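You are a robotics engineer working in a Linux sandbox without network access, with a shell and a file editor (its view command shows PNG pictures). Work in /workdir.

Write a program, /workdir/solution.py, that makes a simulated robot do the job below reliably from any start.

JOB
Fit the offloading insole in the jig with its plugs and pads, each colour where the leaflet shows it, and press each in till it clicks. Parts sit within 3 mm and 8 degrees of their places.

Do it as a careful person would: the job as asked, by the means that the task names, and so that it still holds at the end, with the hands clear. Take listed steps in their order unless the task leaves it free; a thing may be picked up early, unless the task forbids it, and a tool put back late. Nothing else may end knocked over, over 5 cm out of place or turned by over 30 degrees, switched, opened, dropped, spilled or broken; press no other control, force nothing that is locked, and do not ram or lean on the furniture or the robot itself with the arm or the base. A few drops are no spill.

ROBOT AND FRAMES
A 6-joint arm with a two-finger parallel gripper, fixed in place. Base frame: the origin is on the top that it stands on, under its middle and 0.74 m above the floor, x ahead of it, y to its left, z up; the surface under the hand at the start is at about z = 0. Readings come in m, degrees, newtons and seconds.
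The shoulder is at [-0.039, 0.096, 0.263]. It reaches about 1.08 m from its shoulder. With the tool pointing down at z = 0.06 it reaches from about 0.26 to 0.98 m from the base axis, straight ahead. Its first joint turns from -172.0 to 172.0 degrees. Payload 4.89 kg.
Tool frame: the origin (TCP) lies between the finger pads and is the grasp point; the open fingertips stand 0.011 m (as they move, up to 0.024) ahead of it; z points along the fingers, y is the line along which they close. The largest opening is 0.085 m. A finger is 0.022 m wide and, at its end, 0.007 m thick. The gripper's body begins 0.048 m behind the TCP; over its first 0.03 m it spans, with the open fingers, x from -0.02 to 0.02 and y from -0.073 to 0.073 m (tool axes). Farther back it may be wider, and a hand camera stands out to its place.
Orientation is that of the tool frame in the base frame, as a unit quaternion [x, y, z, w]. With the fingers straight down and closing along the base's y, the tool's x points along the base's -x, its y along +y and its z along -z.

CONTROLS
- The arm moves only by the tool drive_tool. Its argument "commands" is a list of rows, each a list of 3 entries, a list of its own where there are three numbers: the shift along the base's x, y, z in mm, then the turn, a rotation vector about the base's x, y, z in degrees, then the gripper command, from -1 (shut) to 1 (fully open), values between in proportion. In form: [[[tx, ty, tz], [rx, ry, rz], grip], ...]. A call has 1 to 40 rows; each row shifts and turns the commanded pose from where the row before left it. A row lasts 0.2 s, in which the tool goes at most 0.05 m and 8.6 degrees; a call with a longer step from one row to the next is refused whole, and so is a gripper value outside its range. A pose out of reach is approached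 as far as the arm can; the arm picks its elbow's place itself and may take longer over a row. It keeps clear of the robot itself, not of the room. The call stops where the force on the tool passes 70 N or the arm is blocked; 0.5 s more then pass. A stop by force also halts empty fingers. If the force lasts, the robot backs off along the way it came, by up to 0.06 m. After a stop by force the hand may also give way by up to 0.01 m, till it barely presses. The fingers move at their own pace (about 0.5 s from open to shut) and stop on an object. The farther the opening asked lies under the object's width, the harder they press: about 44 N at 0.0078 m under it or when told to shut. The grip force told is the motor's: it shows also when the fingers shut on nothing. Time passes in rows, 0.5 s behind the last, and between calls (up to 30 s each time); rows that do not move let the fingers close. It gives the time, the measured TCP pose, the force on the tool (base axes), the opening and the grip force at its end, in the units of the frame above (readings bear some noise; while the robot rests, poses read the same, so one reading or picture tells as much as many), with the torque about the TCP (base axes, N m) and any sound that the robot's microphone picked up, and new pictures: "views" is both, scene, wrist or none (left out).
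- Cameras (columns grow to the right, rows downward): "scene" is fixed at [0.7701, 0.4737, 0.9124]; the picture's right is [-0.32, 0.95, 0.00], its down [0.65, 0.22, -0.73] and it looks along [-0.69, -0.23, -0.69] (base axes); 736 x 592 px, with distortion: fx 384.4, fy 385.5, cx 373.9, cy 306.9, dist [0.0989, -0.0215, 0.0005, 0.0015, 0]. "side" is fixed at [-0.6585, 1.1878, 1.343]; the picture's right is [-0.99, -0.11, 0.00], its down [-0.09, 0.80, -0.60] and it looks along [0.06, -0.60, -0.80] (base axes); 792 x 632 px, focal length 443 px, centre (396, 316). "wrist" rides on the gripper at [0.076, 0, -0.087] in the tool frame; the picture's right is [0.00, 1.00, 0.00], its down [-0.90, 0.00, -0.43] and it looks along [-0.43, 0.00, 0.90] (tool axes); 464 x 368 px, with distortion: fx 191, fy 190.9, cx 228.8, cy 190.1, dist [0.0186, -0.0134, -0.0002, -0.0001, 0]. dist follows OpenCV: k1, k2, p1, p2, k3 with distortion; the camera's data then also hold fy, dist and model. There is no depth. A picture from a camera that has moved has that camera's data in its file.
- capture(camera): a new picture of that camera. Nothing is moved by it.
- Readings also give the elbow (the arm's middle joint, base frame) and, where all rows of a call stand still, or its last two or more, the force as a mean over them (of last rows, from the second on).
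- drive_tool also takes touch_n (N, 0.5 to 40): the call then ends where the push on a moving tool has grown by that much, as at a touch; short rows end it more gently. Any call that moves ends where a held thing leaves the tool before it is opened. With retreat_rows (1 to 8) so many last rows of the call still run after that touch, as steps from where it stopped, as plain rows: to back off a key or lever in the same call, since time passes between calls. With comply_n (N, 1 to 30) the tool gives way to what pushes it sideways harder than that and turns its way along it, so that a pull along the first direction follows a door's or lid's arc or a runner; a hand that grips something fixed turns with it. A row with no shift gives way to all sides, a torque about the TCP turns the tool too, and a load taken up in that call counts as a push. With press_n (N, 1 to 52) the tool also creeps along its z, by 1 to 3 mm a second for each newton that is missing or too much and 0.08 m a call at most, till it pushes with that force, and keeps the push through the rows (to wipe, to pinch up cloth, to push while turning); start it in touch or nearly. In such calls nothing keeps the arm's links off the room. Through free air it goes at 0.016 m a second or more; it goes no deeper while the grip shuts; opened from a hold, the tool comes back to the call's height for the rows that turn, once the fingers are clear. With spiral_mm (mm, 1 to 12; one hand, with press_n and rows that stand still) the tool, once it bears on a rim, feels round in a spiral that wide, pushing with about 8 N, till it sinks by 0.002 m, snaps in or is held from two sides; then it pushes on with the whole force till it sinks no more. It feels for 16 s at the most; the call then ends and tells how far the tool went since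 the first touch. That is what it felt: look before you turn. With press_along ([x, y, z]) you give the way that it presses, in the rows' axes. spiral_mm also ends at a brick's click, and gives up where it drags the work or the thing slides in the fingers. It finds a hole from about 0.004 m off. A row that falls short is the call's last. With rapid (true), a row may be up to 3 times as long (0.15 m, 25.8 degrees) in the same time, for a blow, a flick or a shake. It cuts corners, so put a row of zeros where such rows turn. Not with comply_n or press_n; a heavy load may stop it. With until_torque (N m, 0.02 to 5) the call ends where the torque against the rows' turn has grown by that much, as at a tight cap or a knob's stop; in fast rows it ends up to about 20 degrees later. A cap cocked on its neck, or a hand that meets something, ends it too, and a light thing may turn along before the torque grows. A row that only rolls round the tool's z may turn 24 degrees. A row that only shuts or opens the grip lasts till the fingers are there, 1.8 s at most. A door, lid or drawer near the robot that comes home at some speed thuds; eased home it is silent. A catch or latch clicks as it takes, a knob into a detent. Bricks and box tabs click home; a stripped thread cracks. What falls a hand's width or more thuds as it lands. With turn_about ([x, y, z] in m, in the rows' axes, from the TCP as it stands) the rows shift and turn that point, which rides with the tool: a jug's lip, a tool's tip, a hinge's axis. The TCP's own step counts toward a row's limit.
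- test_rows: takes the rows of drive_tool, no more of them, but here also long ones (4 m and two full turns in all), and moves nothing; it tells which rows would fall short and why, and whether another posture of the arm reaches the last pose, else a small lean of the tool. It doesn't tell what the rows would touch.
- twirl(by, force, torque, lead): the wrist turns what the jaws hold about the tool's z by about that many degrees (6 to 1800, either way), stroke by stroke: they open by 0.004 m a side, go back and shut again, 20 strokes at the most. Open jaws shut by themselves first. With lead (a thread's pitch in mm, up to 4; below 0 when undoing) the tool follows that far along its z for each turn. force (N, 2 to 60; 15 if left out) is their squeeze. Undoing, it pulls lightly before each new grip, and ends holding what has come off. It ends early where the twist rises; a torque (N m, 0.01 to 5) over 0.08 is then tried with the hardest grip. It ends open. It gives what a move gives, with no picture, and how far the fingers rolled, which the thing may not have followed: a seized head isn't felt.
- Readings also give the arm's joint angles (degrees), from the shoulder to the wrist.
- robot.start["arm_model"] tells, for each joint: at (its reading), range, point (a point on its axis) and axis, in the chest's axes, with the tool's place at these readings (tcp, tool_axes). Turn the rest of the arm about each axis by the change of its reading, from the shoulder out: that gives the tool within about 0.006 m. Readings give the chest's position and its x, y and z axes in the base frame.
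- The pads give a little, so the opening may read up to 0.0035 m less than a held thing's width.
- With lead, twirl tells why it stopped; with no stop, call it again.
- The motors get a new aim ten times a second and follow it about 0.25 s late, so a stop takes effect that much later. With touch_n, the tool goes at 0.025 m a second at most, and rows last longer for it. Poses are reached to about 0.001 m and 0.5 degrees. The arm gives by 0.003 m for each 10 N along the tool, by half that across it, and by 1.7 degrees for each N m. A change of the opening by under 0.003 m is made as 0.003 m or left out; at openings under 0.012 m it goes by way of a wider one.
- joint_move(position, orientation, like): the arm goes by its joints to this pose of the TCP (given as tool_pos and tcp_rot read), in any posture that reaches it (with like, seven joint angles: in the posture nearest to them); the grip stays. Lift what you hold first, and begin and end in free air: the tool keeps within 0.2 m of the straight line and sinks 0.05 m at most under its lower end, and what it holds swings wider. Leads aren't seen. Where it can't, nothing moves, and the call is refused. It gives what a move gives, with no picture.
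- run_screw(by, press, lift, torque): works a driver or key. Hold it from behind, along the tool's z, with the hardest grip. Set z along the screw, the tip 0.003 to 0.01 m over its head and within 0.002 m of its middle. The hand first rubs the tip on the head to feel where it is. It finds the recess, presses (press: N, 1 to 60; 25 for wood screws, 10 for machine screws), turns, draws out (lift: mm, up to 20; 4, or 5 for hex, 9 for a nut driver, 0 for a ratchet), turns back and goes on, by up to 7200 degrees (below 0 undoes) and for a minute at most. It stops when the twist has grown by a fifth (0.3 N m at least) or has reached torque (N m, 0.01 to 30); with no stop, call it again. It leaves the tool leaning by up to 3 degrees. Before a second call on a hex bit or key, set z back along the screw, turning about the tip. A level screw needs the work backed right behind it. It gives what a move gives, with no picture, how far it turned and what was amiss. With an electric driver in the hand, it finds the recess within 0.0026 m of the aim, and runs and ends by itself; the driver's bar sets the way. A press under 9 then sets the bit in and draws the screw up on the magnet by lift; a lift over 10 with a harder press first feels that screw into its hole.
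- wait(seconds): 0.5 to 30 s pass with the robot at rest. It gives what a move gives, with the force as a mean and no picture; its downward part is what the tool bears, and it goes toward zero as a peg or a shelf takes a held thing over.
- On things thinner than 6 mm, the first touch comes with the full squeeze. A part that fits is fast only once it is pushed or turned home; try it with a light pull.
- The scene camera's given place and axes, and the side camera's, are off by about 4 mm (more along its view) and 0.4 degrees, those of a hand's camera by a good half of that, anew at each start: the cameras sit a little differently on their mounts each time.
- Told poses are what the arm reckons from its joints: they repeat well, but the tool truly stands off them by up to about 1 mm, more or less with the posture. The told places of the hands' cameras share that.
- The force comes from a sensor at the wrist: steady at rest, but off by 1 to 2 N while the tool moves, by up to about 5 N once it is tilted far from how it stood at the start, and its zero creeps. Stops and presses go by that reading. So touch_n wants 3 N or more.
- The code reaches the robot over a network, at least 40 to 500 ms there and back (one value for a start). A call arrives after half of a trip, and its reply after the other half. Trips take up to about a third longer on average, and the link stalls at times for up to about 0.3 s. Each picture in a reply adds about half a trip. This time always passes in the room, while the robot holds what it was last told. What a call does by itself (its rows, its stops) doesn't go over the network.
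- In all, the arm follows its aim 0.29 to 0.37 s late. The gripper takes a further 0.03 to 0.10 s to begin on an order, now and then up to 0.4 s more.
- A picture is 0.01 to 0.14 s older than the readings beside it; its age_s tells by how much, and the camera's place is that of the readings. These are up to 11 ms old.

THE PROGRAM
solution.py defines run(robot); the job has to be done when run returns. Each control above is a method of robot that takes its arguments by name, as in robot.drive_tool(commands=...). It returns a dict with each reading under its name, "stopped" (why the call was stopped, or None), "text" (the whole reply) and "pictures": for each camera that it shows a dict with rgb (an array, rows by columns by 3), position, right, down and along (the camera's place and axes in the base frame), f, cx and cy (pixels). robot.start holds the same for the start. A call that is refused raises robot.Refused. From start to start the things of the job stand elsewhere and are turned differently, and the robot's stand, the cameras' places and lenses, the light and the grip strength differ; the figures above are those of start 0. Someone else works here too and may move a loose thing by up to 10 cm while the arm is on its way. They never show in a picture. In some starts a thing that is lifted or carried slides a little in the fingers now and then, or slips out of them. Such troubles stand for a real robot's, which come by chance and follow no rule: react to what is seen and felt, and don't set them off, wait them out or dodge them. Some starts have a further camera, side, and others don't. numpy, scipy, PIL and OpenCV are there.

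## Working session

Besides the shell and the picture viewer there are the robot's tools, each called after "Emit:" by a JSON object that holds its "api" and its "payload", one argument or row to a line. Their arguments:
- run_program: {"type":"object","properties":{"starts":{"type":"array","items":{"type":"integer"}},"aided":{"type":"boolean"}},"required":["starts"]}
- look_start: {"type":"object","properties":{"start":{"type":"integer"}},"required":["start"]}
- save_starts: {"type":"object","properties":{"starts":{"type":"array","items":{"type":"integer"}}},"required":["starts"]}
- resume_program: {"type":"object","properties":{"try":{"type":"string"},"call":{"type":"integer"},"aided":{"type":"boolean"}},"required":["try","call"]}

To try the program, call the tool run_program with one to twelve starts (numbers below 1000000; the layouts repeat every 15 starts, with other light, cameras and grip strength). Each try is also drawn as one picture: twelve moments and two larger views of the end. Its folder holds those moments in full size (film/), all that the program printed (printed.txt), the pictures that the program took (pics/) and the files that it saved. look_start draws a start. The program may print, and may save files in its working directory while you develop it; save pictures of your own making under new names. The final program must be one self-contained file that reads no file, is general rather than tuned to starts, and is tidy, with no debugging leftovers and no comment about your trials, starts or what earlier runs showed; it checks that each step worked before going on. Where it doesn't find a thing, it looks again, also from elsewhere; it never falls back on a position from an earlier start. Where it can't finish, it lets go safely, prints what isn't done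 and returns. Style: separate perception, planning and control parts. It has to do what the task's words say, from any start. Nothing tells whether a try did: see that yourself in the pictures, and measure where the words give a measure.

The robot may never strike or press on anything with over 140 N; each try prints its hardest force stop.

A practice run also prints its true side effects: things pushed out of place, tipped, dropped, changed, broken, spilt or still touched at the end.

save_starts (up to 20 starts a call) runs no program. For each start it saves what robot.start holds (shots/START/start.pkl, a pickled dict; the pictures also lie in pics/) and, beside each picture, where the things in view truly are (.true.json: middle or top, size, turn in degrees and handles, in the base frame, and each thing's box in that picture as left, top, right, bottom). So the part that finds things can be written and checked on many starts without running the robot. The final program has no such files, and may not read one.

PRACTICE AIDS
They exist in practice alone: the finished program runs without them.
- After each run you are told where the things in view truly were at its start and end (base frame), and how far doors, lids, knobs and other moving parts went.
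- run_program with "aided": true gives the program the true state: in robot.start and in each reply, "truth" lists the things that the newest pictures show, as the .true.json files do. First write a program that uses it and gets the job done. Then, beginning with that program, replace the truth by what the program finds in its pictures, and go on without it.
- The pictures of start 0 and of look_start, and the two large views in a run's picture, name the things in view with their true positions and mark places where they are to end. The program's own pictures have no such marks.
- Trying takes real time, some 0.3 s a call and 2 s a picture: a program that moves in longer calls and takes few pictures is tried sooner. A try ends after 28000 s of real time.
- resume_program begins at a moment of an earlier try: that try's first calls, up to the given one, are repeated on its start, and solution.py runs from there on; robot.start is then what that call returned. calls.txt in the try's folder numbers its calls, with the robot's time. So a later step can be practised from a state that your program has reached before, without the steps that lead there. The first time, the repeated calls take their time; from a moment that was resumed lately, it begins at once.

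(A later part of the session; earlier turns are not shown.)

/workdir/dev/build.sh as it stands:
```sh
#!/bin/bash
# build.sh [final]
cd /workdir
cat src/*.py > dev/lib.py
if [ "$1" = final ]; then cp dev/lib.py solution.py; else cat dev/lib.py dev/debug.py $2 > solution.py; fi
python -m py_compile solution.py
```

Emit:
{"api": "run_program", "payload": {
  "starts": [114,115,116,117,118,119]
}}

```text
start 114: the program ran to its end; ended at 902 s after 553 calls; force stops 0; side effects: none; picture: runs/024_start114/film.png
truly, at the start (base frame, m): heel plug middle [0.942, -0.308, 0.011], turned 39.0 degrees; arch pad middle [0.653, -0.376, 0.013], turned 37.0 degrees; side wedge middle [0.197, -0.319, 0.014], turned -132.0 degrees; forefoot dome middle [0.047, -0.386, 0.015], turned 33.0 degrees; toe bar middle [0.916, -0.152, 0.014], turned -39.0 degrees; soft plug middle [0.148, -0.375, 0.013], turned -3.0 degrees; medium plug middle [0.881, -0.349, 0.013], turned 44.0 degrees; firm plug middle [0.722, -0.19, 0.013], turned -165.0 degrees; medium plug middle [0.198, -0.185, 0.013], turned 160.0 degrees; soft plug middle [0.901, -0.232, 0.013], turned 157.0 degrees; insole leaflet middle [0.507, -0.533, 0.133], turned 178.0 degrees; offloading insole middle [0.48, -0.221, 0.017], turned -180.0 degrees; insole jig middle [0.48, -0.225, 0.01], turned -180.0 degrees; insole right board middle [0.158, -0.26, 0.004], turned -180.0 degrees
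truly, at the end (base frame, m): heel plug middle [0.588, -0.221, 0.019], turned 45.0 degrees; arch pad middle [0.513, -0.235, 0.023], turned -180.0 degrees; side wedge middle [0.516, -0.199, 0.021], turned 180.0 degrees; forefoot dome middle [0.456, -0.221, 0.022], turned 180.0 degrees; toe bar middle [0.389, -0.211, 0.021], turned 180.0 degrees; soft plug middle [0.364, -0.247, 0.019], turned 0.0 degrees; medium plug middle [0.431, -0.186, 0.019], turned 60.0 degrees; firm plug middle [0.423, -0.203, 0.019], turned -60.0 degrees; firm plug middle [0.416, -0.221, 0.019], turned 180.0 degrees; medium plug middle [0.414, -0.239, 0.019], turned -180.0 degrees; soft plug middle [0.417, -0.257, 0.019], turned 119.0 degrees; offloading insole middle [0.48, -0.221, 0.017], turned 180.0 degrees; insole jig middle [0.48, -0.225, 0.01], turned -180.0 degrees; insole leaflet middle [0.507, -0.533, 0.133], turned 178.0 degrees; insole right board middle [0.158, -0.26, 0.004], turned -180.0 degrees; insole left board middle [0.802, -0.26, 0.004], turned -180.0 degrees
big toe: the red part clicked in
first ball: the red part clicked in
second ball: the yellow part clicked in
fifth ball: the yellow part clicked in
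third ball: the blue part clicked in
fourth ball: the blue part clicked in
heel: the pink part clicked in
side wedge: the purple part clicked in
arch: the green part clicked in
toe bar: the orange part clicked in
forefoot dome: the teal part clicked in
All parts are fitted.

start 115: the program ran to its end; ended at 1126 s after 592 calls; force stops 0; side effects: none; picture: runs/024_start115/film.png
truly, at the start (base frame, m): heel plug middle [0.376, 0.606, 0.013], turned 41.0 degrees; arch pad middle [0.36, 0.449, 0.016], turned -89.0 degrees; side wedge middle [0.315, -0.22, 0.014], turned -16.0 degrees; forefoot dome middle [0.379, 0.006, 0.015], turned 78.0 degrees; toe bar middle [0.213, 0.67, 0.014], turned -129.0 degrees; soft plug middle [0.404, -0.057, 0.007], turned 117.0 degrees; medium plug middle [0.41, 0.493, 0.007], turned -75.0 degrees; firm plug middle [0.329, -0.164, 0.013], turned -170.0 degrees; firm plug middle [0.19, 0.472, 0.013], turned -75.0 degrees; medium plug middle [0.185, -0.052, 0.013], turned -110.0 degrees; soft plug middle [0.24, 0.602, 0.013], turned 96.0 degrees; insole leaflet middle [0.533, 0.198, 0.133], turned -91.0 degrees; offloading insole middle [0.221, 0.23, 0.017], turned -90.0 degrees; insole jig middle [0.225, 0.23, 0.01], turned -90.0 degrees; insole left board middle [0.26, 0.552, 0.004], turned -90.0 degrees; blue shorts middle [0.562, 0.647, 0.032], its own corners (two of the hem, then the upper outer ends) [[0.602, 0.606, 0.001], [0.574, 0.733, 0.002], [0.525, 0.698, 0.002], [0.515, 0.562, 0.001]], the middle of its top edge [0.455, 0.65, 0.004], 23% lying open
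truly, at the end (base frame, m): heel plug middle [0.221, 0.338, 0.019], turned 22.0 degrees; arch pad middle [0.235, 0.262, 0.023], turned -90.0 degrees; side wedge middle [0.199, 0.265, 0.021], turned -90.0 degrees; forefoot dome middle [0.221, 0.206, 0.022], turned -90.0 degrees; toe bar middle [0.212, 0.138, 0.021], turned -90.0 degrees; soft plug middle [0.247, 0.114, 0.019], turned -32.0 degrees; medium plug middle [0.186, 0.179, 0.019], turned 30.0 degrees; firm plug middle [0.204, 0.171, 0.019], turned -150.0 degrees; firm plug middle [0.221, 0.166, 0.019], turned -30.0 degrees; medium plug middle [0.239, 0.164, 0.019], turned -90.0 degrees; soft plug middle [0.257, 0.167, 0.019], turned 90.0 degrees; offloading insole middle [0.221, 0.23, 0.017], turned -90.0 degrees; insole jig middle [0.225, 0.23, 0.01], turned -90.0 degrees; insole leaflet middle [0.533, 0.198, 0.133], turned -91.0 degrees; insole left board middle [0.26, 0.552, 0.004], turned -90.0 degrees; insole right board middle [0.26, -0.092, 0.004], turned -90.0 degrees
big toe: the red part clicked in
first ball: the red part clicked in
second ball: the yellow part clicked in
fifth ball: the yellow part clicked in
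third ball: the blue part clicked in
fourth ball: the blue part clicked in
heel: the pink part clicked in
side wedge: the purple part clicked in
arch: the green part clicked in
toe bar: the orange part clicked in
forefoot dome: the teal part clicked in
All parts are fitted.

start 116: the program ran to its end; ended at 892 s after 541 calls; force stops 0; side effects: none; picture: runs/024_start116/film.png
truly, at the start (base frame, m): heel plug middle [0.149, -0.878, 0.013], turned 106.0 degrees; arch pad middle [0.152, -0.803, 0.016], turned -85.0 degrees; side wedge middle [0.211, -0.256, 0.014], turned 152.0 degrees; forefoot dome middle [0.163, -0.047, 0.013], turned 87.0 degrees; toe bar middle [0.437, -0.856, 0.007], turned -90.0 degrees; firm plug middle [0.348, -0.732, 0.013], turned 106.0 degrees; medium plug middle [0.392, -0.176, 0.013], turned 75.0 degrees; offloading insole middle [0.329, -0.48, 0.017], turned 90.0 degrees; insole jig middle [0.325, -0.48, 0.01], turned 90.0 degrees; insole right board middle [0.314, -0.143, 0.004], turned 95.0 degrees
truly, at the end (base frame, m): heel plug middle [0.33, -0.588, 0.019], turned 100.0 degrees; arch pad middle [0.316, -0.513, 0.023], turned 90.0 degrees; side wedge middle [0.352, -0.516, 0.021], turned 90.0 degrees; forefoot dome middle [0.329, -0.456, 0.022], turned 90.0 degrees; toe bar middle [0.339, -0.389, 0.021], turned 90.0 degrees; soft plug middle [0.303, -0.364, 0.019], turned -31.0 degrees; medium plug middle [0.364, -0.43, 0.019], turned -30.0 degrees; firm plug middle [0.329, -0.416, 0.019], turned 30.0 degrees; firm plug middle [0.347, -0.422, 0.019], turned 91.0 degrees; medium plug middle [0.311, -0.414, 0.019], turned 32.0 degrees; soft plug middle [0.293, -0.417, 0.019],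 turned 31.0 degrees; offloading insole middle [0.329, -0.48, 0.017], turned 90.0 degrees; insole jig middle [0.325, -0.48, 0.01], turned 90.0 degrees; insole leaflet middle [0.009, -0.535, 0.133], turned 91.0 degrees; insole left board middle [0.28, -0.813, 0.004], turned 91.0 degrees; insole right board middle [0.314, -0.143, 0.004], turned 95.0 degrees
big toe: the red part clicked in
first ball: the red part clicked in
second ball: the yellow part clicked in
fifth ball: the yellow part clicked in
third ball: the blue part clicked in
fourth ball: the blue part clicked in
heel: the pink part clicked in
side wedge: the purple part clicked in
arch: the green part clicked in
toe bar: the orange part clicked in
forefoot dome: the teal part clicked in
All parts are fitted.

start 117: the program ran to its end; ended at 1071 s after 586 calls; force stops 0; side effects: none; picture: runs/024_start117/film.png
truly, at the start (base frame, m): heel plug middle [0.39, 0.69, 0.011], turned -79.0 degrees; arch pad middle [0.364, 0.446, 0.016], turned 172.0 degrees; side wedge middle [0.3, -0.221, 0.014], turned 76.0 degrees; forefoot dome middle [0.327, -0.117, 0.015], turned -64.0 degrees; toe bar middle [0.204, 0.581, 0.014], turned 58.0 degrees; soft plug middle [0.29, -0.062, 0.013], turned -109.0 degrees; medium plug middle [0.294, 0.606, 0.013], turned -57.0 degrees; firm plug middle [0.409, -0.112, 0.007], turned 92.0 degrees; firm plug middle [0.189, 0.465, 0.013], turned -73.0 degrees; medium plug middle [0.185, -0.052, 0.013], turned -110.0 degrees; soft plug middle [0.122, 0.599, 0.013], turned -152.0 degrees
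truly, at the end (base frame, m): heel plug middle [0.221, 0.338, 0.019], turned -61.0 degrees; arch pad middle [0.235, 0.262, 0.023], turned -90.0 degrees; side wedge middle [0.199, 0.266, 0.021], turned -90.0 degrees; forefoot dome middle [0.221, 0.206, 0.022], turned -91.0 degrees; toe bar middle [0.211, 0.138, 0.021], turned -91.0 degrees; soft plug middle [0.246, 0.114, 0.019], turned -90.0 degrees; medium plug middle [0.186, 0.18, 0.019], turned -90.0 degrees; firm plug middle [0.203, 0.172, 0.019], turned 30.0 degrees; firm plug middle [0.221, 0.166, 0.019], turned -90.0 degrees; medium plug middle [0.239, 0.164, 0.019], turned -90.0 degrees; soft plug middle [0.257, 0.167, 0.019], turned -150.0 degrees; offloading insole middle [0.221, 0.23, 0.017], turned -90.0 degrees; insole jig middle [0.225, 0.23, 0.01], turned -90.0 degrees; insole leaflet middle [0.528, 0.194, 0.133], turned -90.0 degrees; insole left board middle [0.256, 0.547, 0.004], turned -88.0 degrees; insole right board middle [0.26, -0.092, 0.004], turned -90.0 degrees
big toe: the red part clicked in
first ball: the red part clicked in
second ball: the yellow part clicked in
fifth ball: the yellow part clicked in
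third ball: the blue part clicked in
fourth ball: the arm didn't get there (stopped in row 20: the held thing left the tool; the commanded pose is now the measured one); trying again
fourth ball: the blue part isn't where it was; trying again
fourth ball: the blue part clicked in
heel: the pink part clicked in
side wedge: the purple part clicked in
arch: the green part clicked in
toe bar: the orange part clicked in
forefoot dome: the teal part clicked in
All parts are fitted.

start 118: the program ran to its end; ended at 999 s after 610 calls; force stops 0; side effects: none; picture: runs/024_start118/film.png
truly, at the start (base frame, m): heel plug middle [0.64, 0.139, 0.013], turned -166.0 degrees; arch pad middle [0.847, 0.29, 0.01], turned 122.0 degrees; side wedge middle [0.146, -0.326, 0.012], turned -21.0 degrees; forefoot dome middle [0.328, -0.233, 0.015], turned -11.0 degrees; toe bar middle [0.642, 0.316, 0.014], turned -54.0 degrees; medium plug middle [0.776, 0.18, 0.005], turned -166.0 degrees; firm plug middle [0.539, 0.27, 0.013], turned -120.0 degrees; soft plug middle [0.686, 0.334, 0.013], turned 138.0 degrees; insole leaflet middle [0.622, -0.129, 0.133], turned -138.0 degrees; offloading insole middle [0.39, 0.077, 0.017], turned -135.0 degrees; insole jig middle [0.392, 0.074, 0.01], turned -135.0 degrees; insole left board middle [0.645, 0.277, 0.004], turned -135.0 degrees; insole right board middle [0.192, -0.175, 0.004], turned -134.0 degrees
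truly, at the end (base frame, m): heel plug middle [0.467, 0.153, 0.019], turned -171.0 degrees; arch pad middle [0.423, 0.09, 0.023], turned -135.0 degrees; side wedge middle [0.4, 0.118, 0.021], turned -135.0 degrees; forefoot dome middle [0.373, 0.06, 0.022], turned -135.0 degrees; toe bar middle [0.319, 0.019, 0.021], turned -135.0 degrees; soft plug middle [0.326, -0.023, 0.019], turned -75.0 degrees; medium plug middle [0.33, 0.066, 0.019], turned 44.0 degrees; firm plug middle [0.337, 0.048, 0.019], turned 45.0 degrees; firm plug middle [0.345, 0.032, 0.019], turned -75.0 degrees; medium plug middle [0.356, 0.018, 0.019], turned -137.0 degrees; soft plug middle [0.371, 0.007, 0.019], turned 165.0 degrees; offloading insole middle [0.39, 0.077, 0.017], turned -135.0 degrees; insole jig middle [0.392, 0.074, 0.01], turned -135.0 degrees; insole leaflet middle [0.622, -0.129, 0.133], turned -138.0 degrees; insole right board middle [0.192, -0.175, 0.004], turned -134.0 degrees; insole left board middle [0.645, 0.277, 0.004], turned -135.0 degrees
big toe: the red part clicked in
first ball: the red part clicked in
second ball: the yellow part clicked in
fifth ball: the yellow part clicked in
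third ball: the blue part clicked in
fourth ball: the blue part clicked in
heel: the pink part clicked in
side wedge: the purple part clicked in
arch: the green part clicked in
toe bar: the orange part clicked in
forefoot dome: the teal part clicked in
All parts are fitted.

start 119: the program ran to its end; ended at 784 s after 529 calls; force stops 0; side effects: none; picture: runs/024_start119/film.png
truly, at the start (base frame, m): heel plug middle [0.875, 0.363, 0.013], turned -30.0 degrees; arch pad middle [0.805, 0.248, 0.016], turned 164.0 degrees; side wedge middle [0.291, -0.168, 0.014], turned -89.0 degrees; forefoot dome middle [0.209, -0.2, 0.015], turned -136.0 degrees; toe bar middle [0.741, 0.493, 0.014], turned -29.0 degrees; soft plug middle [0.422, -0.15, 0.005], turned -154.0 degrees; medium plug middle [0.818, 0.464, 0.005], turned 167.0 degrees; firm plug middle [0.61, 0.341, 0.013], turned -120.0 degrees; soft plug middle [0.652, 0.427, 0.013], turned 176.0 degrees; offloading insole middle [0.46, 0.148, 0.017], turned -135.0 degrees; insole jig middle [0.463, 0.145, 0.01], turned -135.0 degrees; insole left board middle [0.716, 0.348, 0.004], turned -135.0 degrees
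truly, at the end (base frame, m): heel plug middle [0.537, 0.224, 0.019], turned -38.0 degrees; arch pad middle [0.493, 0.161, 0.023], turned -135.0 degrees; side wedge middle [0.47, 0.188, 0.021], turned -135.0 degrees; forefoot dome middle [0.443, 0.131, 0.022], turned -135.0 degrees; toe bar middle [0.389, 0.09, 0.021], turned -136.0 degrees; soft plug middle [0.396, 0.048, 0.019], turned -135.0 degrees; medium plug middle [0.4, 0.137, 0.019], turned 164.0 degrees; firm plug middle [0.407, 0.119, 0.019], turned 105.0 degrees; firm plug middle [0.415, 0.103, 0.019], turned -136.0 degrees; medium plug middle [0.426, 0.088, 0.019], turned -135.0 degrees; soft plug middle [0.441, 0.078, 0.019], turned 165.0 degrees; offloading insole middle [0.46, 0.148, 0.017], turned -135.0 degrees; insole jig middle [0.463, 0.145, 0.01], turned -135.0 degrees; insole leaflet middle [0.683, -0.07, 0.133], turned -138.0 degrees; insole left board middle [0.716, 0.348, 0.004], turned -135.0 degrees; insole right board middle [0.26, -0.107, 0.004], turned -135.0 degrees
big toe: the red part clicked in
first ball: the red part clicked in
second ball: the yellow part clicked in
fifth ball: the yellow part wasn't gripped; trying again
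fifth ball: the yellow part clicked in
third ball: the blue part clicked in
fourth ball: the blue part clicked in
heel: the pink part clicked in
side wedge: the purple part clicked in
arch: the green part clicked in
toe bar: the orange part clicked in
forefoot dome: the teal part clicked in
All parts are fitted.
```

```bash
cd /workdir; ls runs/024_start117 runs/024_start117/film; grep -c "truly" runs/024_start117/*.txt; cat src/10_kit.py | sed -n 60,146p
```

```text
runs/024_start117:
calls.txt
film
film.png
pics
printed.txt
solution.py

runs/024_start117/film:
00_0s.png
01_41s.png
02_87s.png
03_112s.png
04_173s.png
05_244s.png
06_340s.png
07_482s.png
08_674s.png
09_790s.png
10_929s.png
11_1071s.png
runs/024_start117/calls.txt:0
runs/024_start117/printed.txt:0
        else:
            layers += [(ring(-self.BEVEL), self.WALL_TOP + self.BEVEL)]
        self.points = np.vstack([at_height(*layer) for layer in layers])
        self.flat_top = not crown
        self.height = self.points[:, 2].max()
        self.centre = np.array([0, 0, self.WAIST])
        self.radius = np.linalg.norm(self.outline, axis=1).max()
        moments = cv2.moments(np.float32(self.outline / MM))
        self.area = moments["m00"] * MM * MM
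        self.centroid = np.array([moments["m10"], moments["m01"], 0]) / moments["m00"] * MM
        self.symmetry = symmetry
        self.long_axis = unit([*np.subtract(circles[-1], circles[0])[:2], 0]) if crown else np.array([1.0, 0, 0])

    def equivalents(self):
        """The turns about its axis after which the part looks the same."""
        return [Pose(turn("z", 360 * k / self.symmetry)) for k in range(self.symmetry)]

    def half_turned(self, pose, axis):
        R, pivot = pose.R @ turn(axis, 180), self.centre + self.centroid
        return Pose(R, pose(pivot) - R @ pivot)

    def overturned(self, pose):
        """The pose with the wall in the same place, but top and underside swapped."""
        return self.half_turned(pose, self.long_axis)


HEXAGON = Shape([(0, 0, 8.08)], 6, symmetry=6)
HEEL = Shape([(-108, 0, 18)], 24, symmetry=12)
ARCH = Shape([(-54, 12, 7), (-16, 14, 12)], 12, crown=7)
WEDGE = Shape([(-62, -20, 9.5), (-6, -27, 6.5)], 12, crown=3)
DOME = Shape([(12, -3, 7), (29, 0, 14)], 12, crown=5)
TOE_BAR = Shape([(98, 2, 7.5), (84, -22, 6)], 12, crown=3)

SHAPE_OF = {"red": HEXAGON, "yellow": HEXAGON, "blue": HEXAGON, "pink": HEEL,
            "purple": WEDGE, "green": ARCH, "orange": TOE_BAR, "teal": DOME}

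# Colours as log(red / green), log(blue / green) and brightness, all relative to the insole's.
TINTS = {"red": (0.78, -0.01, 0.9), "yellow": (0.09, -0.75, 1.0), "blue": (-0.39, 0.43, 0.85),
         "pink": (0.34, 0.17, 1.0), "purple": (0.2, 0.51, 0.95), "green": (-0.51, -0.43, 0.8),
         "orange": (0.4, -0.62, 1.05), "teal": (-0.74, 0.09, 0.85),
         "wood": (0.13, -0.23, 0.97), "insole": (0.0, 0.0, 1.0), "table": (-0.05, 0.07, 1.0),
         "jig": (-0.1, 0.2, 0.65)}


@dataclass(eq=False)
class Socket:
    """A pocket of the insole. The insole's frame lies on its top, with x towards the toes."""
    name: str
    shape: Shape
    place: np.ndarray

    @property
    def rim(self):
        return self.shape.pocket + self.place

    def mouth(self, insole):
        return insole @ Pose(p=[*self.place, 0])

    def middle(self, insole):
        return self.mouth(insole)(self.shape.centroid)


SOCKETS = [Socket(name, HEXAGON, np.array(place) * MM) for name, place in (
    ("big toe", (116, 26)), ("first ball", (63, 36)), ("second ball", (66, 18)),
    ("third ball", (64, 0)), ("fourth ball", (58, -17.5)), ("fifth ball", (50, -35)))]
SOCKETS += [Socket(name, shape, shape.middle) for name, shape in (
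    ("heel", HEEL), ("side wedge", WEDGE), ("arch", ARCH), ("toe bar", TOE_BAR), ("forefoot dome", DOME))]

INSOLE_EDGE = MM * np.array([
    (141.73, 21.49), (137.79, 30.37), (132.73, 36.73), (124.83, 42.64), (116.75, 45.74),
    (108.03, 47.00), (84.54, 49.14), (65.00, 51.03), (52.74, 51.77), (43.49, 50.57), (31.45, 48.24),
    (4.25, 41.75), (-19.28, 36.42), (-33.52, 34.49), (-43.00, 34.05), (-56.24, 34.24), (-81.98, 35.60),
    (-107.50, 36.83), (-115.26, 35.53), (-124.08, 32.14), (-132.02, 26.02), (-137.04, 19.77),
    (-141.60, 9.84), (-142.81, -1.25), (-141.55, -9.27), (-138.12, -18.06), (-132.44, -25.69),
    (-124.37, -31.96), (-115.05, -35.72), (-99.99, -37.42), (-60.02, -40.55), (-26.03, -43.28),
    (-2.00, -45.98), (29.99, -49.37), (55.50, -51.97), (68.50, -49.75), (74.85, -47.15),
    (80.95, -44.42), (110.65, -27.00), (128.62, -16.19), (133.00, -12.50), (139.20, -3.72),
    (142.00, 3.75), (142.97, 13.25)])
JIG = np.array([[-0.163, -0.07], [0.163, -0.07], [0.163, 0.078], [-0.163, 0.078]])
BOARD_TOP, JIG_TOP, INSOLE_TOP = 0.008, 0.011, 0.023
POCKET_DEPTH = 0.009

# The leaflet's frame lies on the table under the middle of its lower edge, with y to its back.
LEAFLET_WIDTH, LEAFLET_DEPTH, LEAFLET_HEIGHT = 0.42, 0.2, 0.265
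SHEET = Pose(turn("x", 60))
PLAN_ORIGIN, PLAN_SCALE = np.array([0.136, 0.0517, 0]), 0.427
STEP_ORDER = ("red", "yellow", "blue", "pink", "purple", "green", "orange", "teal")
```

View /workdir/runs/024_start117/film.png

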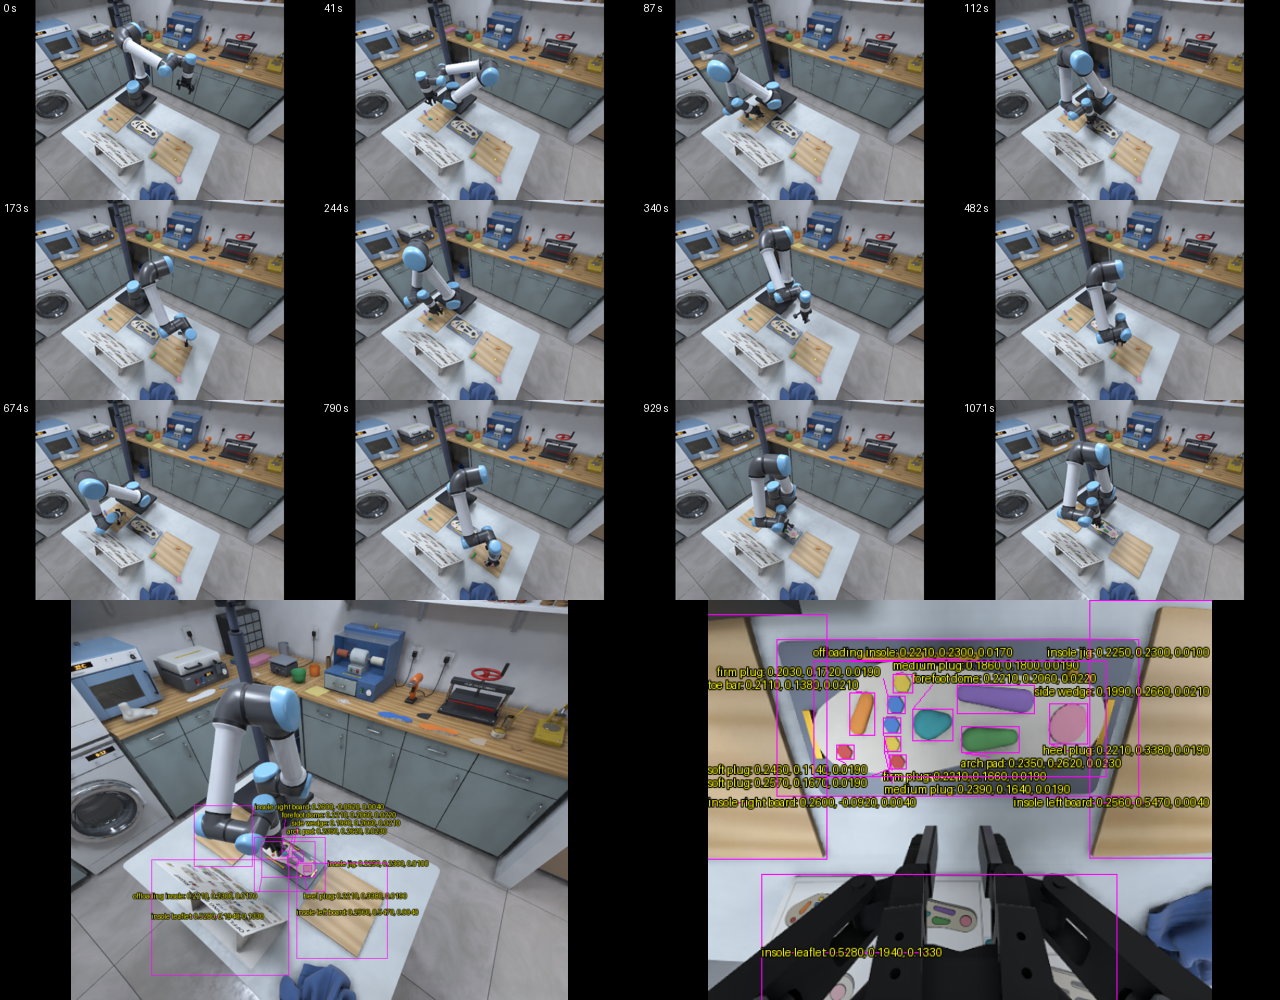

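Emit:
{"api": "run_program", "payload": {
  "starts": [120,121,122,123,124]
}}

```text
start 120: the program ran to its end; ended at 1129 s after 577 calls; force stops 0; side effects: none; picture: runs/025_start120/film.png
truly, at the start (base frame, m): heel plug middle [0.375, 0.432, 0.013], turned -105.0 degrees; arch pad middle [0.398, 0.647, 0.016], turned -133.0 degrees; side wedge middle [0.304, -0.144, 0.014], turned 37.0 degrees; forefoot dome middle [0.383, -0.205, 0.015], turned 71.0 degrees; toe bar middle [0.245, 0.624, 0.014], turned -140.0 degrees; soft plug middle [0.263, -0.038, 0.013], turned 58.0 degrees; medium plug middle [0.289, 0.59, 0.013], turned -65.0 degrees; firm plug middle [0.326, -0.199, 0.013], turned -157.0 degrees; firm plug middle [0.189, 0.498, 0.013], turned -78.0 degrees; medium plug middle [0.185, -0.052, 0.013], turned -110.0 degrees; soft plug middle [0.192, 0.633, 0.013], turned -159.0 degrees; insole left board middle [0.263, 0.574, 0.004], turned -93.0 degrees; offloading insole middle [0.221, 0.23, 0.017], turned -90.0 degrees; insole jig middle [0.225, 0.23, 0.01], turned -90.0 degrees
truly, at the end (base frame, m): heel plug middle [0.222, 0.338, 0.019], turned -114.0 degrees; arch pad middle [0.235, 0.263, 0.023], turned -90.0 degrees; side wedge middle [0.199, 0.266, 0.021], turned -90.0 degrees; forefoot dome middle [0.221, 0.206, 0.022], turned -90.0 degrees; toe bar middle [0.211, 0.139, 0.021], turned -90.0 degrees; soft plug middle [0.246, 0.114, 0.019], turned 89.0 degrees; medium plug middle [0.186, 0.181, 0.019], turned -30.0 degrees; firm plug middle [0.203, 0.172, 0.019], turned -150.0 degrees; firm plug middle [0.221, 0.166, 0.019], turned -90.0 degrees; medium plug middle [0.239, 0.164, 0.019],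 turned -91.0 degrees; soft plug middle [0.257, 0.167, 0.019], turned -150.0 degrees; offloading insole middle [0.221, 0.23, 0.017], turned -90.0 degrees; insole jig middle [0.225, 0.23, 0.01], turned -90.0 degrees; insole leaflet middle [0.537, 0.215, 0.133], turned -90.0 degrees; insole right board middle [0.26, -0.092, 0.004], turned -90.0 degrees; insole left board middle [0.263, 0.574, 0.004], turned -93.0 degrees
big toe: the red part clicked in
first ball: the red part clicked in
second ball: the yellow part wasn't gripped; trying again
second ball: the yellow part clicked in
fifth ball: the yellow part clicked in
third ball: the blue part clicked in
fourth ball: the blue part clicked in
heel: the pink part clicked in
side wedge: the purple part clicked in
arch: the green part clicked in
toe bar: the orange part clicked in
forefoot dome: the teal part clicked in
All parts are fitted.

start 121: the program ran to its end; ended at 1194 s after 663 calls; force stops 1, the hardest at 97 N; side effects: none; picture: runs/025_start121/film.png
truly, at the start (base frame, m): heel plug middle [0.327, 0.611, 0.013], turned -18.0 degrees; arch pad middle [0.399, 0.572, 0.015], turned -21.0 degrees; side wedge middle [0.307, -0.144, 0.014], turned 4.0 degrees; forefoot dome middle [0.36, 0.048, 0.014], turned -102.0 degrees; toe bar middle [0.221, 0.613, 0.014], turned 42.0 degrees; soft plug middle [0.384, -0.013, 0.013], turned 131.0 degrees; medium plug middle [0.319, 0.689, 0.013], turned 120.0 degrees; firm plug middle [0.348, -0.236, 0.007], turned -160.0 degrees; firm plug middle [0.183, 0.489, 0.013], turned -78.0 degrees; soft plug middle [0.126, 0.637, 0.013], turned -112.0 degrees; insole leaflet middle [0.528, 0.228, 0.133], turned -86.0 degrees; offloading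 insole middle [0.221, 0.23, 0.017], turned -90.0 degrees; insole jig middle [0.225, 0.23, 0.01], turned -90.0 degrees
truly, at the end (base frame, m): heel plug middle [0.222, 0.338, 0.019], turned -8.0 degrees; arch pad middle [0.235, 0.262, 0.023], turned -90.0 degrees; side wedge middle [0.199, 0.265, 0.021], turned -90.0 degrees; forefoot dome middle [0.221, 0.206, 0.022], turned -90.0 degrees; toe bar middle [0.212, 0.138, 0.021], turned -90.0 degrees; soft plug middle [0.247, 0.114, 0.019], turned 150.0 degrees; medium plug middle [0.186, 0.18, 0.019], turned 89.0 degrees; firm plug middle [0.204, 0.172, 0.019], turned -30.0 degrees; firm plug middle [0.221, 0.166, 0.019], turned -91.0 degrees; medium plug middle [0.239, 0.164, 0.019], turned -90.0 degrees; soft plug middle [0.257, 0.167, 0.019], turned -90.0 degrees; offloading insole middle [0.221, 0.23, 0.017], turned -90.0 degrees; insole jig middle [0.225, 0.23, 0.01], turned -90.0 degrees; insole leaflet middle [0.528, 0.228, 0.133], turned -86.0 degrees; insole right board middle [0.26, -0.091, 0.004], turned -90.0 degrees; insole left board middle [0.256, 0.566, 0.004], turned -93.0 degrees
big toe: the red part clicked in
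first ball: the red part clicked in
second ball: the yellow part clicked in
fifth ball: the yellow part clicked in
third ball: the blue part clicked in
fourth ball: the blue part wasn't gripped; trying again
fourth ball: the blue part clicked in
heel: the pink part clicked in
side wedge: the purple part clicked in
arch: the green part clicked in
toe bar: the orange part clicked in
forefoot dome: the teal part clicked in
All parts are fitted.

start 122: the program ran to its end; ended at 773 s after 526 calls; force stops 0; side effects: none; picture: runs/025_start122/film.png
truly, at the start (base frame, m): heel plug middle [0.306, 0.865, 0.013], turned -63.0 degrees; arch pad middle [0.302, 0.783, 0.016], turned 147.0 degrees; side wedge middle [0.328, 0.101, 0.014], turned 25.0 degrees; forefoot dome middle [0.401, -0.017, 0.012], turned -117.0 degrees; toe bar middle [0.233, 0.879, 0.014], turned -31.0 degrees; soft plug middle [0.388, 0.077, 0.013], turned -131.0 degrees; medium plug middle [0.352, 0.89, 0.013], turned -28.0 degrees; firm plug middle [0.305, -0.036, 0.005], turned 84.0 degrees; firm plug middle [0.193, 0.68, 0.013], turned -72.0 degrees; medium plug middle [0.185, 0.148, 0.013], turned -110.0 degrees; soft plug middle [0.081, 0.711, 0.005], turned 154.0 degrees; insole leaflet middle [0.525, 0.464, 0.133], turned -89.0 degrees; insole right board middle [0.26, 0.108, 0.004], turned -90.0 degrees; offloading insole middle [0.221, 0.43, 0.017], turned -90.0 degrees; insole jig middle [0.225, 0.43, 0.01], turned -90.0 degrees
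truly, at the end (base frame, m): heel plug middle [0.22, 0.538, 0.019], turned -53.0 degrees; arch pad middle [0.235, 0.463, 0.023], turned -89.0 degrees; side wedge middle [0.199, 0.465, 0.021], turned -90.0 degrees; forefoot dome middle [0.221, 0.406, 0.022], turned -90.0 degrees; toe bar middle [0.212, 0.338, 0.021], turned -90.0 degrees; soft plug middle [0.248, 0.314, 0.019], turned -149.0 degrees; medium plug middle [0.186, 0.38, 0.019], turned -28.0 degrees; firm plug middle [0.221, 0.366, 0.019], turned 91.0 degrees; firm plug middle [0.204, 0.372, 0.019], turned -89.0 degrees; medium plug middle [0.239, 0.364, 0.019], turned -91.0 degrees; soft plug middle [0.257, 0.367, 0.019], turned 151.0 degrees; offloading insole middle [0.221, 0.43, 0.017], turned -90.0 degrees; insole jig middle [0.225, 0.43, 0.01], turned -90.0 degrees; insole leaflet middle [0.525, 0.464, 0.133], turned -89.0 degrees; insole right board middle [0.26, 0.108, 0.004], turned -90.0 degrees; insole left board middle [0.258, 0.763, 0.004], turned -87.0 degrees
big toe: the red part clicked in
first ball: the red part clicked in
second ball: the yellow part clicked in
fifth ball: the yellow part clicked in
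third ball: the blue part clicked in
fourth ball: the blue part clicked in
heel: the pink part clicked in
side wedge: the purple part clicked in
arch: the green part clicked in
toe bar: the orange part clicked in
forefoot dome: the teal part clicked in
All parts are fitted.

start 123: the program ran to its end; ended at 848 s after 562 calls; force stops 0; side effects: none; picture: runs/025_start123/film.png
truly, at the start (base frame, m): heel plug middle [0.244, -0.813, 0.013], turned -5.0 degrees; arch pad middle [0.145, -0.908, 0.012], turned -76.0 degrees; side wedge middle [0.26, -0.223, 0.014], turned 35.0 degrees; forefoot dome middle [0.255, -0.055, 0.015], turned 89.0 degrees; toe bar middle [0.325, -0.847, 0.014], turned -76.0 degrees; soft plug middle [0.145, -0.292, 0.005], turned 136.0 degrees; medium plug middle [0.206, -0.685, 0.013], turned 138.0 degrees; firm plug middle [0.174, -0.139, 0.013], turned -128.0 degrees; firm plug middle [0.364, -0.715, 0.013], turned 105.0 degrees; medium plug middle [0.388, -0.186, 0.013], turned 76.0 degrees; soft plug middle [0.404, -0.857, 0.013], turned -179.0 degrees; insole leaflet middle [0.012, -0.444, 0.133], turned 89.0 degrees; offloading insole middle [0.329, -0.48, 0.017], turned 90.0 degrees; insole jig middle [0.325, -0.48, 0.01], turned 90.0 degrees; insole right board middle [0.309, -0.154, 0.004], turned 96.0 degrees
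truly, at the end (base frame, m): heel plug middle [0.33, -0.588, 0.019], turned 17.0 degrees; arch pad middle [0.315, -0.513, 0.023], turned 90.0 degrees; side wedge middle [0.351, -0.515, 0.021], turned 90.0 degrees; forefoot dome middle [0.329, -0.456, 0.022], turned 90.0 degrees; toe bar middle [0.338, -0.388, 0.021], turned 90.0 degrees; soft plug middle [0.302, -0.364, 0.019], turned 150.0 degrees; medium plug middle [0.311, -0.414, 0.019], turned 151.0 degrees; firm plug middle [0.346, -0.422, 0.019], turned -89.0 degrees; firm plug middle [0.329, -0.416, 0.019], turned 91.0 degrees; medium plug middle [0.364, -0.43, 0.019], turned 90.0 degrees; soft plug middle [0.293, -0.417, 0.019], turned 151.0 degrees; offloading insole middle [0.329, -0.48, 0.017], turned 90.0 degrees; insole jig middle [0.325, -0.48, 0.01], turned 90.0 degrees; insole leaflet middle [0.012, -0.444, 0.133], turned 89.0 degrees; insole left board middle [0.294, -0.795, 0.004], turned 90.0 degrees; insole right board middle [0.309, -0.154, 0.004], turned 96.0 degrees
big toe: the red part clicked in
first ball: the red part wasn't gripped; trying again
first ball: the red part isn't where it was; trying again
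first ball: the red part clicked in
second ball: the yellow part clicked in
fifth ball: the yellow part clicked in
third ball: the blue part clicked in
fourth ball: the blue part clicked in
heel: the pink part clicked in
side wedge: the purple part clicked in
arch: the green part clicked in
toe bar: the orange part clicked in
forefoot dome: the teal part clicked in
All parts are fitted.

start 124: the program ran to its end; ended at 1067 s after 616 calls; force stops 0; side effects: none; picture: runs/025_start124/film.png
truly, at the start (base frame, m): heel plug middle [0.871, -0.283, 0.013], turned 150.0 degrees; arch pad middle [0.835, -0.409, 0.015], turned -19.0 degrees; side wedge middle [0.184, -0.39, 0.014], turned 119.0 degrees; forefoot dome middle [0.284, -0.346, 0.015], turned -6.0 degrees; toe bar middle [0.934, -0.169, 0.014], turned -28.0 degrees; soft plug middle [0.063, -0.263, 0.013], turned 180.0 degrees; medium plug middle [0.946, -0.372, 0.013], turned -18.0 degrees; firm plug middle [0.143, -0.265, 0.013], turned 49.0 degrees; firm plug middle [0.726, -0.208, 0.013], turned -160.0 degrees; medium plug middle [0.198, -0.185, 0.013], turned 160.0 degrees; soft plug middle [0.873, -0.232, 0.013], turned 113.0 degrees; offloading insole middle [0.48, -0.221, 0.017], turned -180.0 degrees; insole jig middle [0.48, -0.225, 0.01], turned -180.0 degrees
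truly, at the end (base frame, m): heel plug middle [0.588, -0.22, 0.019], turned 131.0 degrees; arch pad middle [0.513, -0.235, 0.023], turned -179.0 degrees; side wedge middle [0.516, -0.199, 0.021], turned -180.0 degrees; forefoot dome middle [0.456, -0.221, 0.022], turned -180.0 degrees; toe bar middle [0.389, -0.212, 0.021], turned -180.0 degrees; soft plug middle [0.365, -0.248, 0.019], turned -179.0 degrees; medium plug middle [0.43, -0.186, 0.019], turned 1.0 degrees; firm plug middle [0.417, -0.221, 0.019], turned 121.0 degrees; firm plug middle [0.422, -0.204, 0.019], turned -180.0 degrees; medium plug middle [0.415, -0.239, 0.019], turned -180.0 degrees; soft plug middle [0.418, -0.257, 0.019], turned 121.0 degrees; offloading insole middle [0.481, -0.221, 0.017], turned -180.0 degrees; insole jig middle [0.48, -0.225, 0.01], turned -180.0 degrees; insole leaflet middle [0.452, -0.542, 0.133], turned 179.0 degrees; insole right board middle [0.158, -0.26, 0.004], turned -180.0 degrees; insole left board middle [0.812, -0.27, 0.004], turned -175.0 degrees
big toe: the red part clicked in
first ball: the red part clicked in
second ball: the yellow part clicked in
fifth ball: the yellow part clicked in
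third ball: the blue part clicked in
fourth ball: the blue part clicked in
heel: the pink part clicked in
side wedge: the purple part clicked in
arch: the green part clicked in
toe bar: the arm didn't get there (stopped in row 13: the held thing left the tool; the commanded pose is now the measured one); trying again
toe bar: the orange part slipped; trying again
toe bar: the orange part clicked in
forefoot dome: the teal part clicked in
All parts are fitted.
```

```bash
cd /workdir; head -5 runs/025_start121/calls.txt | cut -c1-250; grep -n -i "force\|stopped" runs/025_start121/calls.txt | grep -v -i "touch" | cut -c1-260 | head -20; ls runs/025_start121/pics | wc -l; ls runs/025_start121/film
```

```text
1 1.4 s test_rows
2 3.8 s drive_tool
3 4.0 s capture
4 5.0 s test_rows
5 6.5 s drive_tool
256
00_0s.png
01_37s.png
02_80s.png
03_120s.png
04_175s.png
05_257s.png
06_408s.png
07_572s.png
08_755s.png
09_882s.png
10_1037s.png
11_1194s.png
```

```bash
cd /workdir && awk '{print $4}' runs/025_start121/calls.txt | sort | uniq -c; awk 'NF>4' runs/025_start121/calls.txt | head; python3 - <<'E'
L=[l.split() for l in open('/workdir/runs/025_start121/calls.txt')]
s=''
prev=0
for l in L:
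    k={'test_rows':'t','drive_tool':'D','capture':'c','joint_move':'J'}[l[3]]
    if int(l[0])%50==1: s+=f"\n{l[0]:>4} {l[1]:>7} "
    s+=k
print(s)
E
ls runs/025_start121/pics | head -8; cat runs/025_start121/pics/$(ls runs/025_start121/pics | grep json | sed -n 20p); cat dev/debug.py
```

```text
    125 capture
    371 drive_tool
      9 joint_move
    158 test_rows

   1     1.4 tDctDctDctDctDctDctDctDctDctDctDJtDctDctDctDctDDDD
  51    83.5 ctDDcDDDDDDDDDDDDDtDJtDctDctDctDctDDctDctDDDDtDDDD
 101   183.2 tDJtDctDctDctDDctDctDDctDDDDctDDcDDDDDDDDDtDctDctD
 151   283.6 ctDDctDDDDtDDDDtttttttDctDctDctDctDctDDDDctDDcDDDD
 201   360.2 DDDDDDtDJtDctDctDctDctDctDDDDDtDDDDtDJtDctDctDctDc
 251   459.3 tDctDDDDctDDcDDDDDDDDDtDctDctDctDDctDDDDctDDcDDDDD
 301   545.1 DDDDDDtDctDctDctDDctDctDDDDDtDctDctDctDctDctDDctDD
 351   651.7 DDtDDDDtDctDctDDctDctDDDDttDDDDtDctDctDctDDctDDctD
 401   758.2 DDDctDDcDDDDDDDDDDtDJtDctDctDctDDctDctDDDDctDDcDDD
 451   840.3 DDDDDDtDJtDctDctDctDctDDDDctDDcDDDDDDDDDDtDJtDctDc
 501   923.9 tDctDDctDDDDtDDDDtDctDctDctDctDDDDctDDcDDDDDDDDDtD
 551  1008.7 ctDctDctDDctDDDDtDDDDtDJtDctDctDctDctDDDDctDDcDDDD
 601  1099.6 DDDDDDtDctDctDctDctDDDDtDDDDtDctDctDctDctDDDDctDDc
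 651  1175.5 DDDDDDDDDDtDc
000_scene.json
000_scene.png
000_side.json
000_side.png
000_wrist.json
000_wrist.png
003_wrist.json
003_wrist.png
{"position": [0.137, 0.6339, 0.1895], "right": [-0.5003, -0.8658, 0.0002], "down": [-0.7803, 0.451, 0.4332], "along": [-0.3752, 0.2166, -0.9012], "f": 191.0, "cx": 228.8, "cy": 190.1, "fy": 190.9, "dist": [0.0186, -0.0134, -0.0002, -0.0001, 0], "model": "radial", "age_s": 0.121}

# ---- development tracing -----------------------------------------------------------
import pickle as _pickle, time as _time, traceback as _tb, sys as _sys
np.set_printoptions(precision=2, suppress=True, linewidth=200)
_LOG = []; _A = []
def _say(*a): print(f"[{_A[0].reading['time']:6.1f} #{len(_LOG):3d}]", *a)
def _wrap(owner, name, after):
    f = owner[name] if isinstance(owner, dict) else getattr(owner, name)
    def g(*a, **k):
        r = f(*a, **k); after(r, *a, **k); return r
    if isinstance(owner, dict): owner[name] = g
    else: setattr(owner, name, g)
G = globals()
_init = Arm.__init__
def _i(self, robot): _A.append(self); _init(self, robot)
Arm.__init__ = _i
_look = Arm.look
def _l(self):
    r = self.robot.capture(camera="wrist"); pic = r["pictures"]["wrist"]; v = self.hand_view(pic)
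    _LOG.append(dict(tag=_sys._getframe(2 if _sys._getframe(1).f_code.co_name == 'view' else 1).f_code.co_name, pic=pic, p=v.tool.p, R=v.tool.R, w=v.opening, cam=(v.camera.R, v.camera.p), q=self.reading['joint angles'], truth=r.get('truth')))
    return v
Arm.look = _l
_META = {}
def _cal(r, *a): _say('calibrate', (_A[0].mount @ r[0]).step_from(_A[0].mount), r[1].p / MM, round(r[1].yaw, 2)); _META['insole'] = (r[1].R, r[1].p)
_wrap(G, 'calibrate', _cal)
_wrap(G, 'insole_colour', lambda r, *a: (_say('white', r), _META.update(white=r)))
_wrap(G, 'search_insole', lambda r, *a: _say('search', round(r[0], 2), r[1].p, round(r[1].yaw)))
_wrap(G, 'locate_leaflet', lambda r, *a: _say('leaflet', r and (r.p / MM, round(r.yaw, 1))))
_wrap(G, 'read_colours', lambda r, *a: _say('colours', r and list(r.values())[:6]))
_wrap(Scout, 'survey_boards', lambda r, s: _say('sightings', ' '.join(f"{x.colour}({x.position[0]:.3f},{x.position[1]:.3f})d{x.doubt:.1f}" for x in s.sightings), 'spots', len(s.spots), 'heaps', len(s.room.heaps)))
_wrap(G, 'fit_part', lambda r, sh, o: _say('fit', o[0].blob.colour, r[0](sh.centre) / MM, 'yaw %.1f tilt %.1f misfit %.2f low %.1f' % (r[0].yaw, r[0].tilt, r[1], r[0](sh.points)[:, 2].min() / MM)))
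_wrap(G, 'right_way_up', lambda r, sh, p, o: _say('  way up %.2f at %.3f' % (r, np.linalg.norm(o.view.camera.p - p(sh.centre)))))
def _d(t): return f"{t.p/MM} lean {angle_between(t.R[:,2],-UP):.0f} dip {np.degrees(np.arcsin(-t.R[2,0])):.0f} head {Pose(t.R@FINGERS_DOWN).yaw:.0f}"
_wrap(G, 'plan_fitting', lambda r, *a: r or _say('  no direct plan'))
_wrap(G, 'plan_moving', lambda r, part, *a: _say('  move', r and f"{_d(r.pick)} -> {_d(r.drop)} w {r.width/MM:.1f} open {r.stance.opening/MM:.1f} flipped {r.stance.flipped} hold {r.hold(part.shape.centre)/MM} result tilt {(r.drop@r.hold).tilt:.0f}"))
_wrap(G, 'fit_held', lambda r, v, sh, h, *a: (_say('  held', r and r.step_from(h)), _LOG[-1].update(hold=(h.R, h.p))))
_wrap(G, 'fit_insole', lambda r, v, g, *a, **k: _sys._getframe(2).f_code.co_name in ('aim', 'relocate_insole') and _say('  insole', r[0].pose.step_from(_A[0].room.insole), 'share %.2f' % r[1]))
def _aim(r, s, *a): _META['mouth'] = r; None
_wrap(Fitter, 'aim', _aim)
_wrap(Arm, 'drive', lambda r, s, *a, **k: _sys._getframe(2).f_code.co_name == 'enter' and _say('  entry', len(a[0]), s.tool.step_from(_META['mouth'])[[0,1,2,5]], s.reading['force'], s.reading['ft_torque']))
_wrap(Room, 'explore', lambda r, s, a, b, c: _say('  explore', r and len(r), a, b))
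_wrap(Arm, 'accepts', lambda r, s, p: r or _say('  refused', _d(p[-1])))
_wrap(Arm, 'feel', lambda r, s, *a, **k: r and _say('  feel in', _sys._getframe(2).f_code.co_name, 'short %.1f' % (r / MM), s.reading['force']))
_wrap(Arm, 'grip', lambda r, s, w: _sys._getframe(2).f_code.co_name == 'take' and _say('  grip asked %.1f reads %.1f force %.0f' % (w / MM, s.opening / MM, s.reading['finger_force'])))
def _rd(r, s, reading):
    h = [l for l in reading['text'].splitlines() if l.startswith('heard')]
    st = s.halted
    if h: _say('  ', h, reading['force'], 'z %.1f' % (reading['tool_pos'][2] / MM))
    if st and 'as much as was asked' not in st and 'sank and' not in st: _say('  STOP', st[:150], reading['tool_pos'], reading['joint angles'])
_wrap(Arm, 'read', _rd)
_wrap(Scout, 'lacking', lambda r, *a: _say('lacking', [s.name for s in r]))
_sp = Arm.set_posture
def _s(self, f):
    if f != self.flipped: _say('flip to', f)
    _sp(self, f)
Arm.set_posture = _s
_run = run
def run(robot):
    t = _time.process_time()
    try: _run(robot)
    except Exception: print(_tb.format_exc())
    _say('end; cpu %.0f' % (_time.process_time() - t))
    _META.pop('mouth', None)
    for l in _LOG: l['meta'] = _META
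    _pickle.dump(_LOG, open('log.pkl', 'wb'))
```

View /workdir/runs/025_start121/film.png

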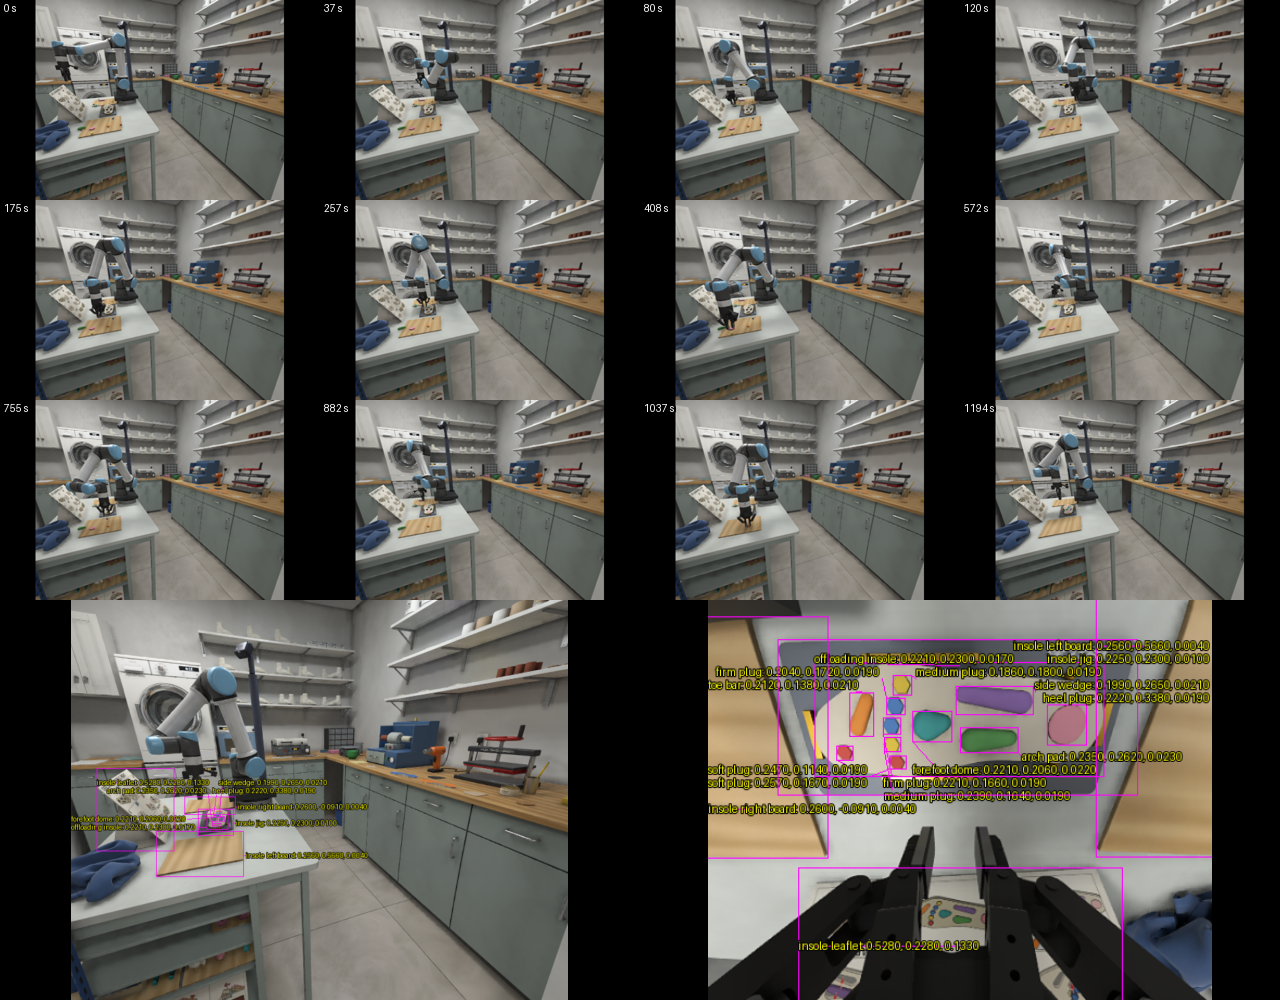

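```bash
cd /workdir && dev/build.sh dev
```

```text
(no output)
```

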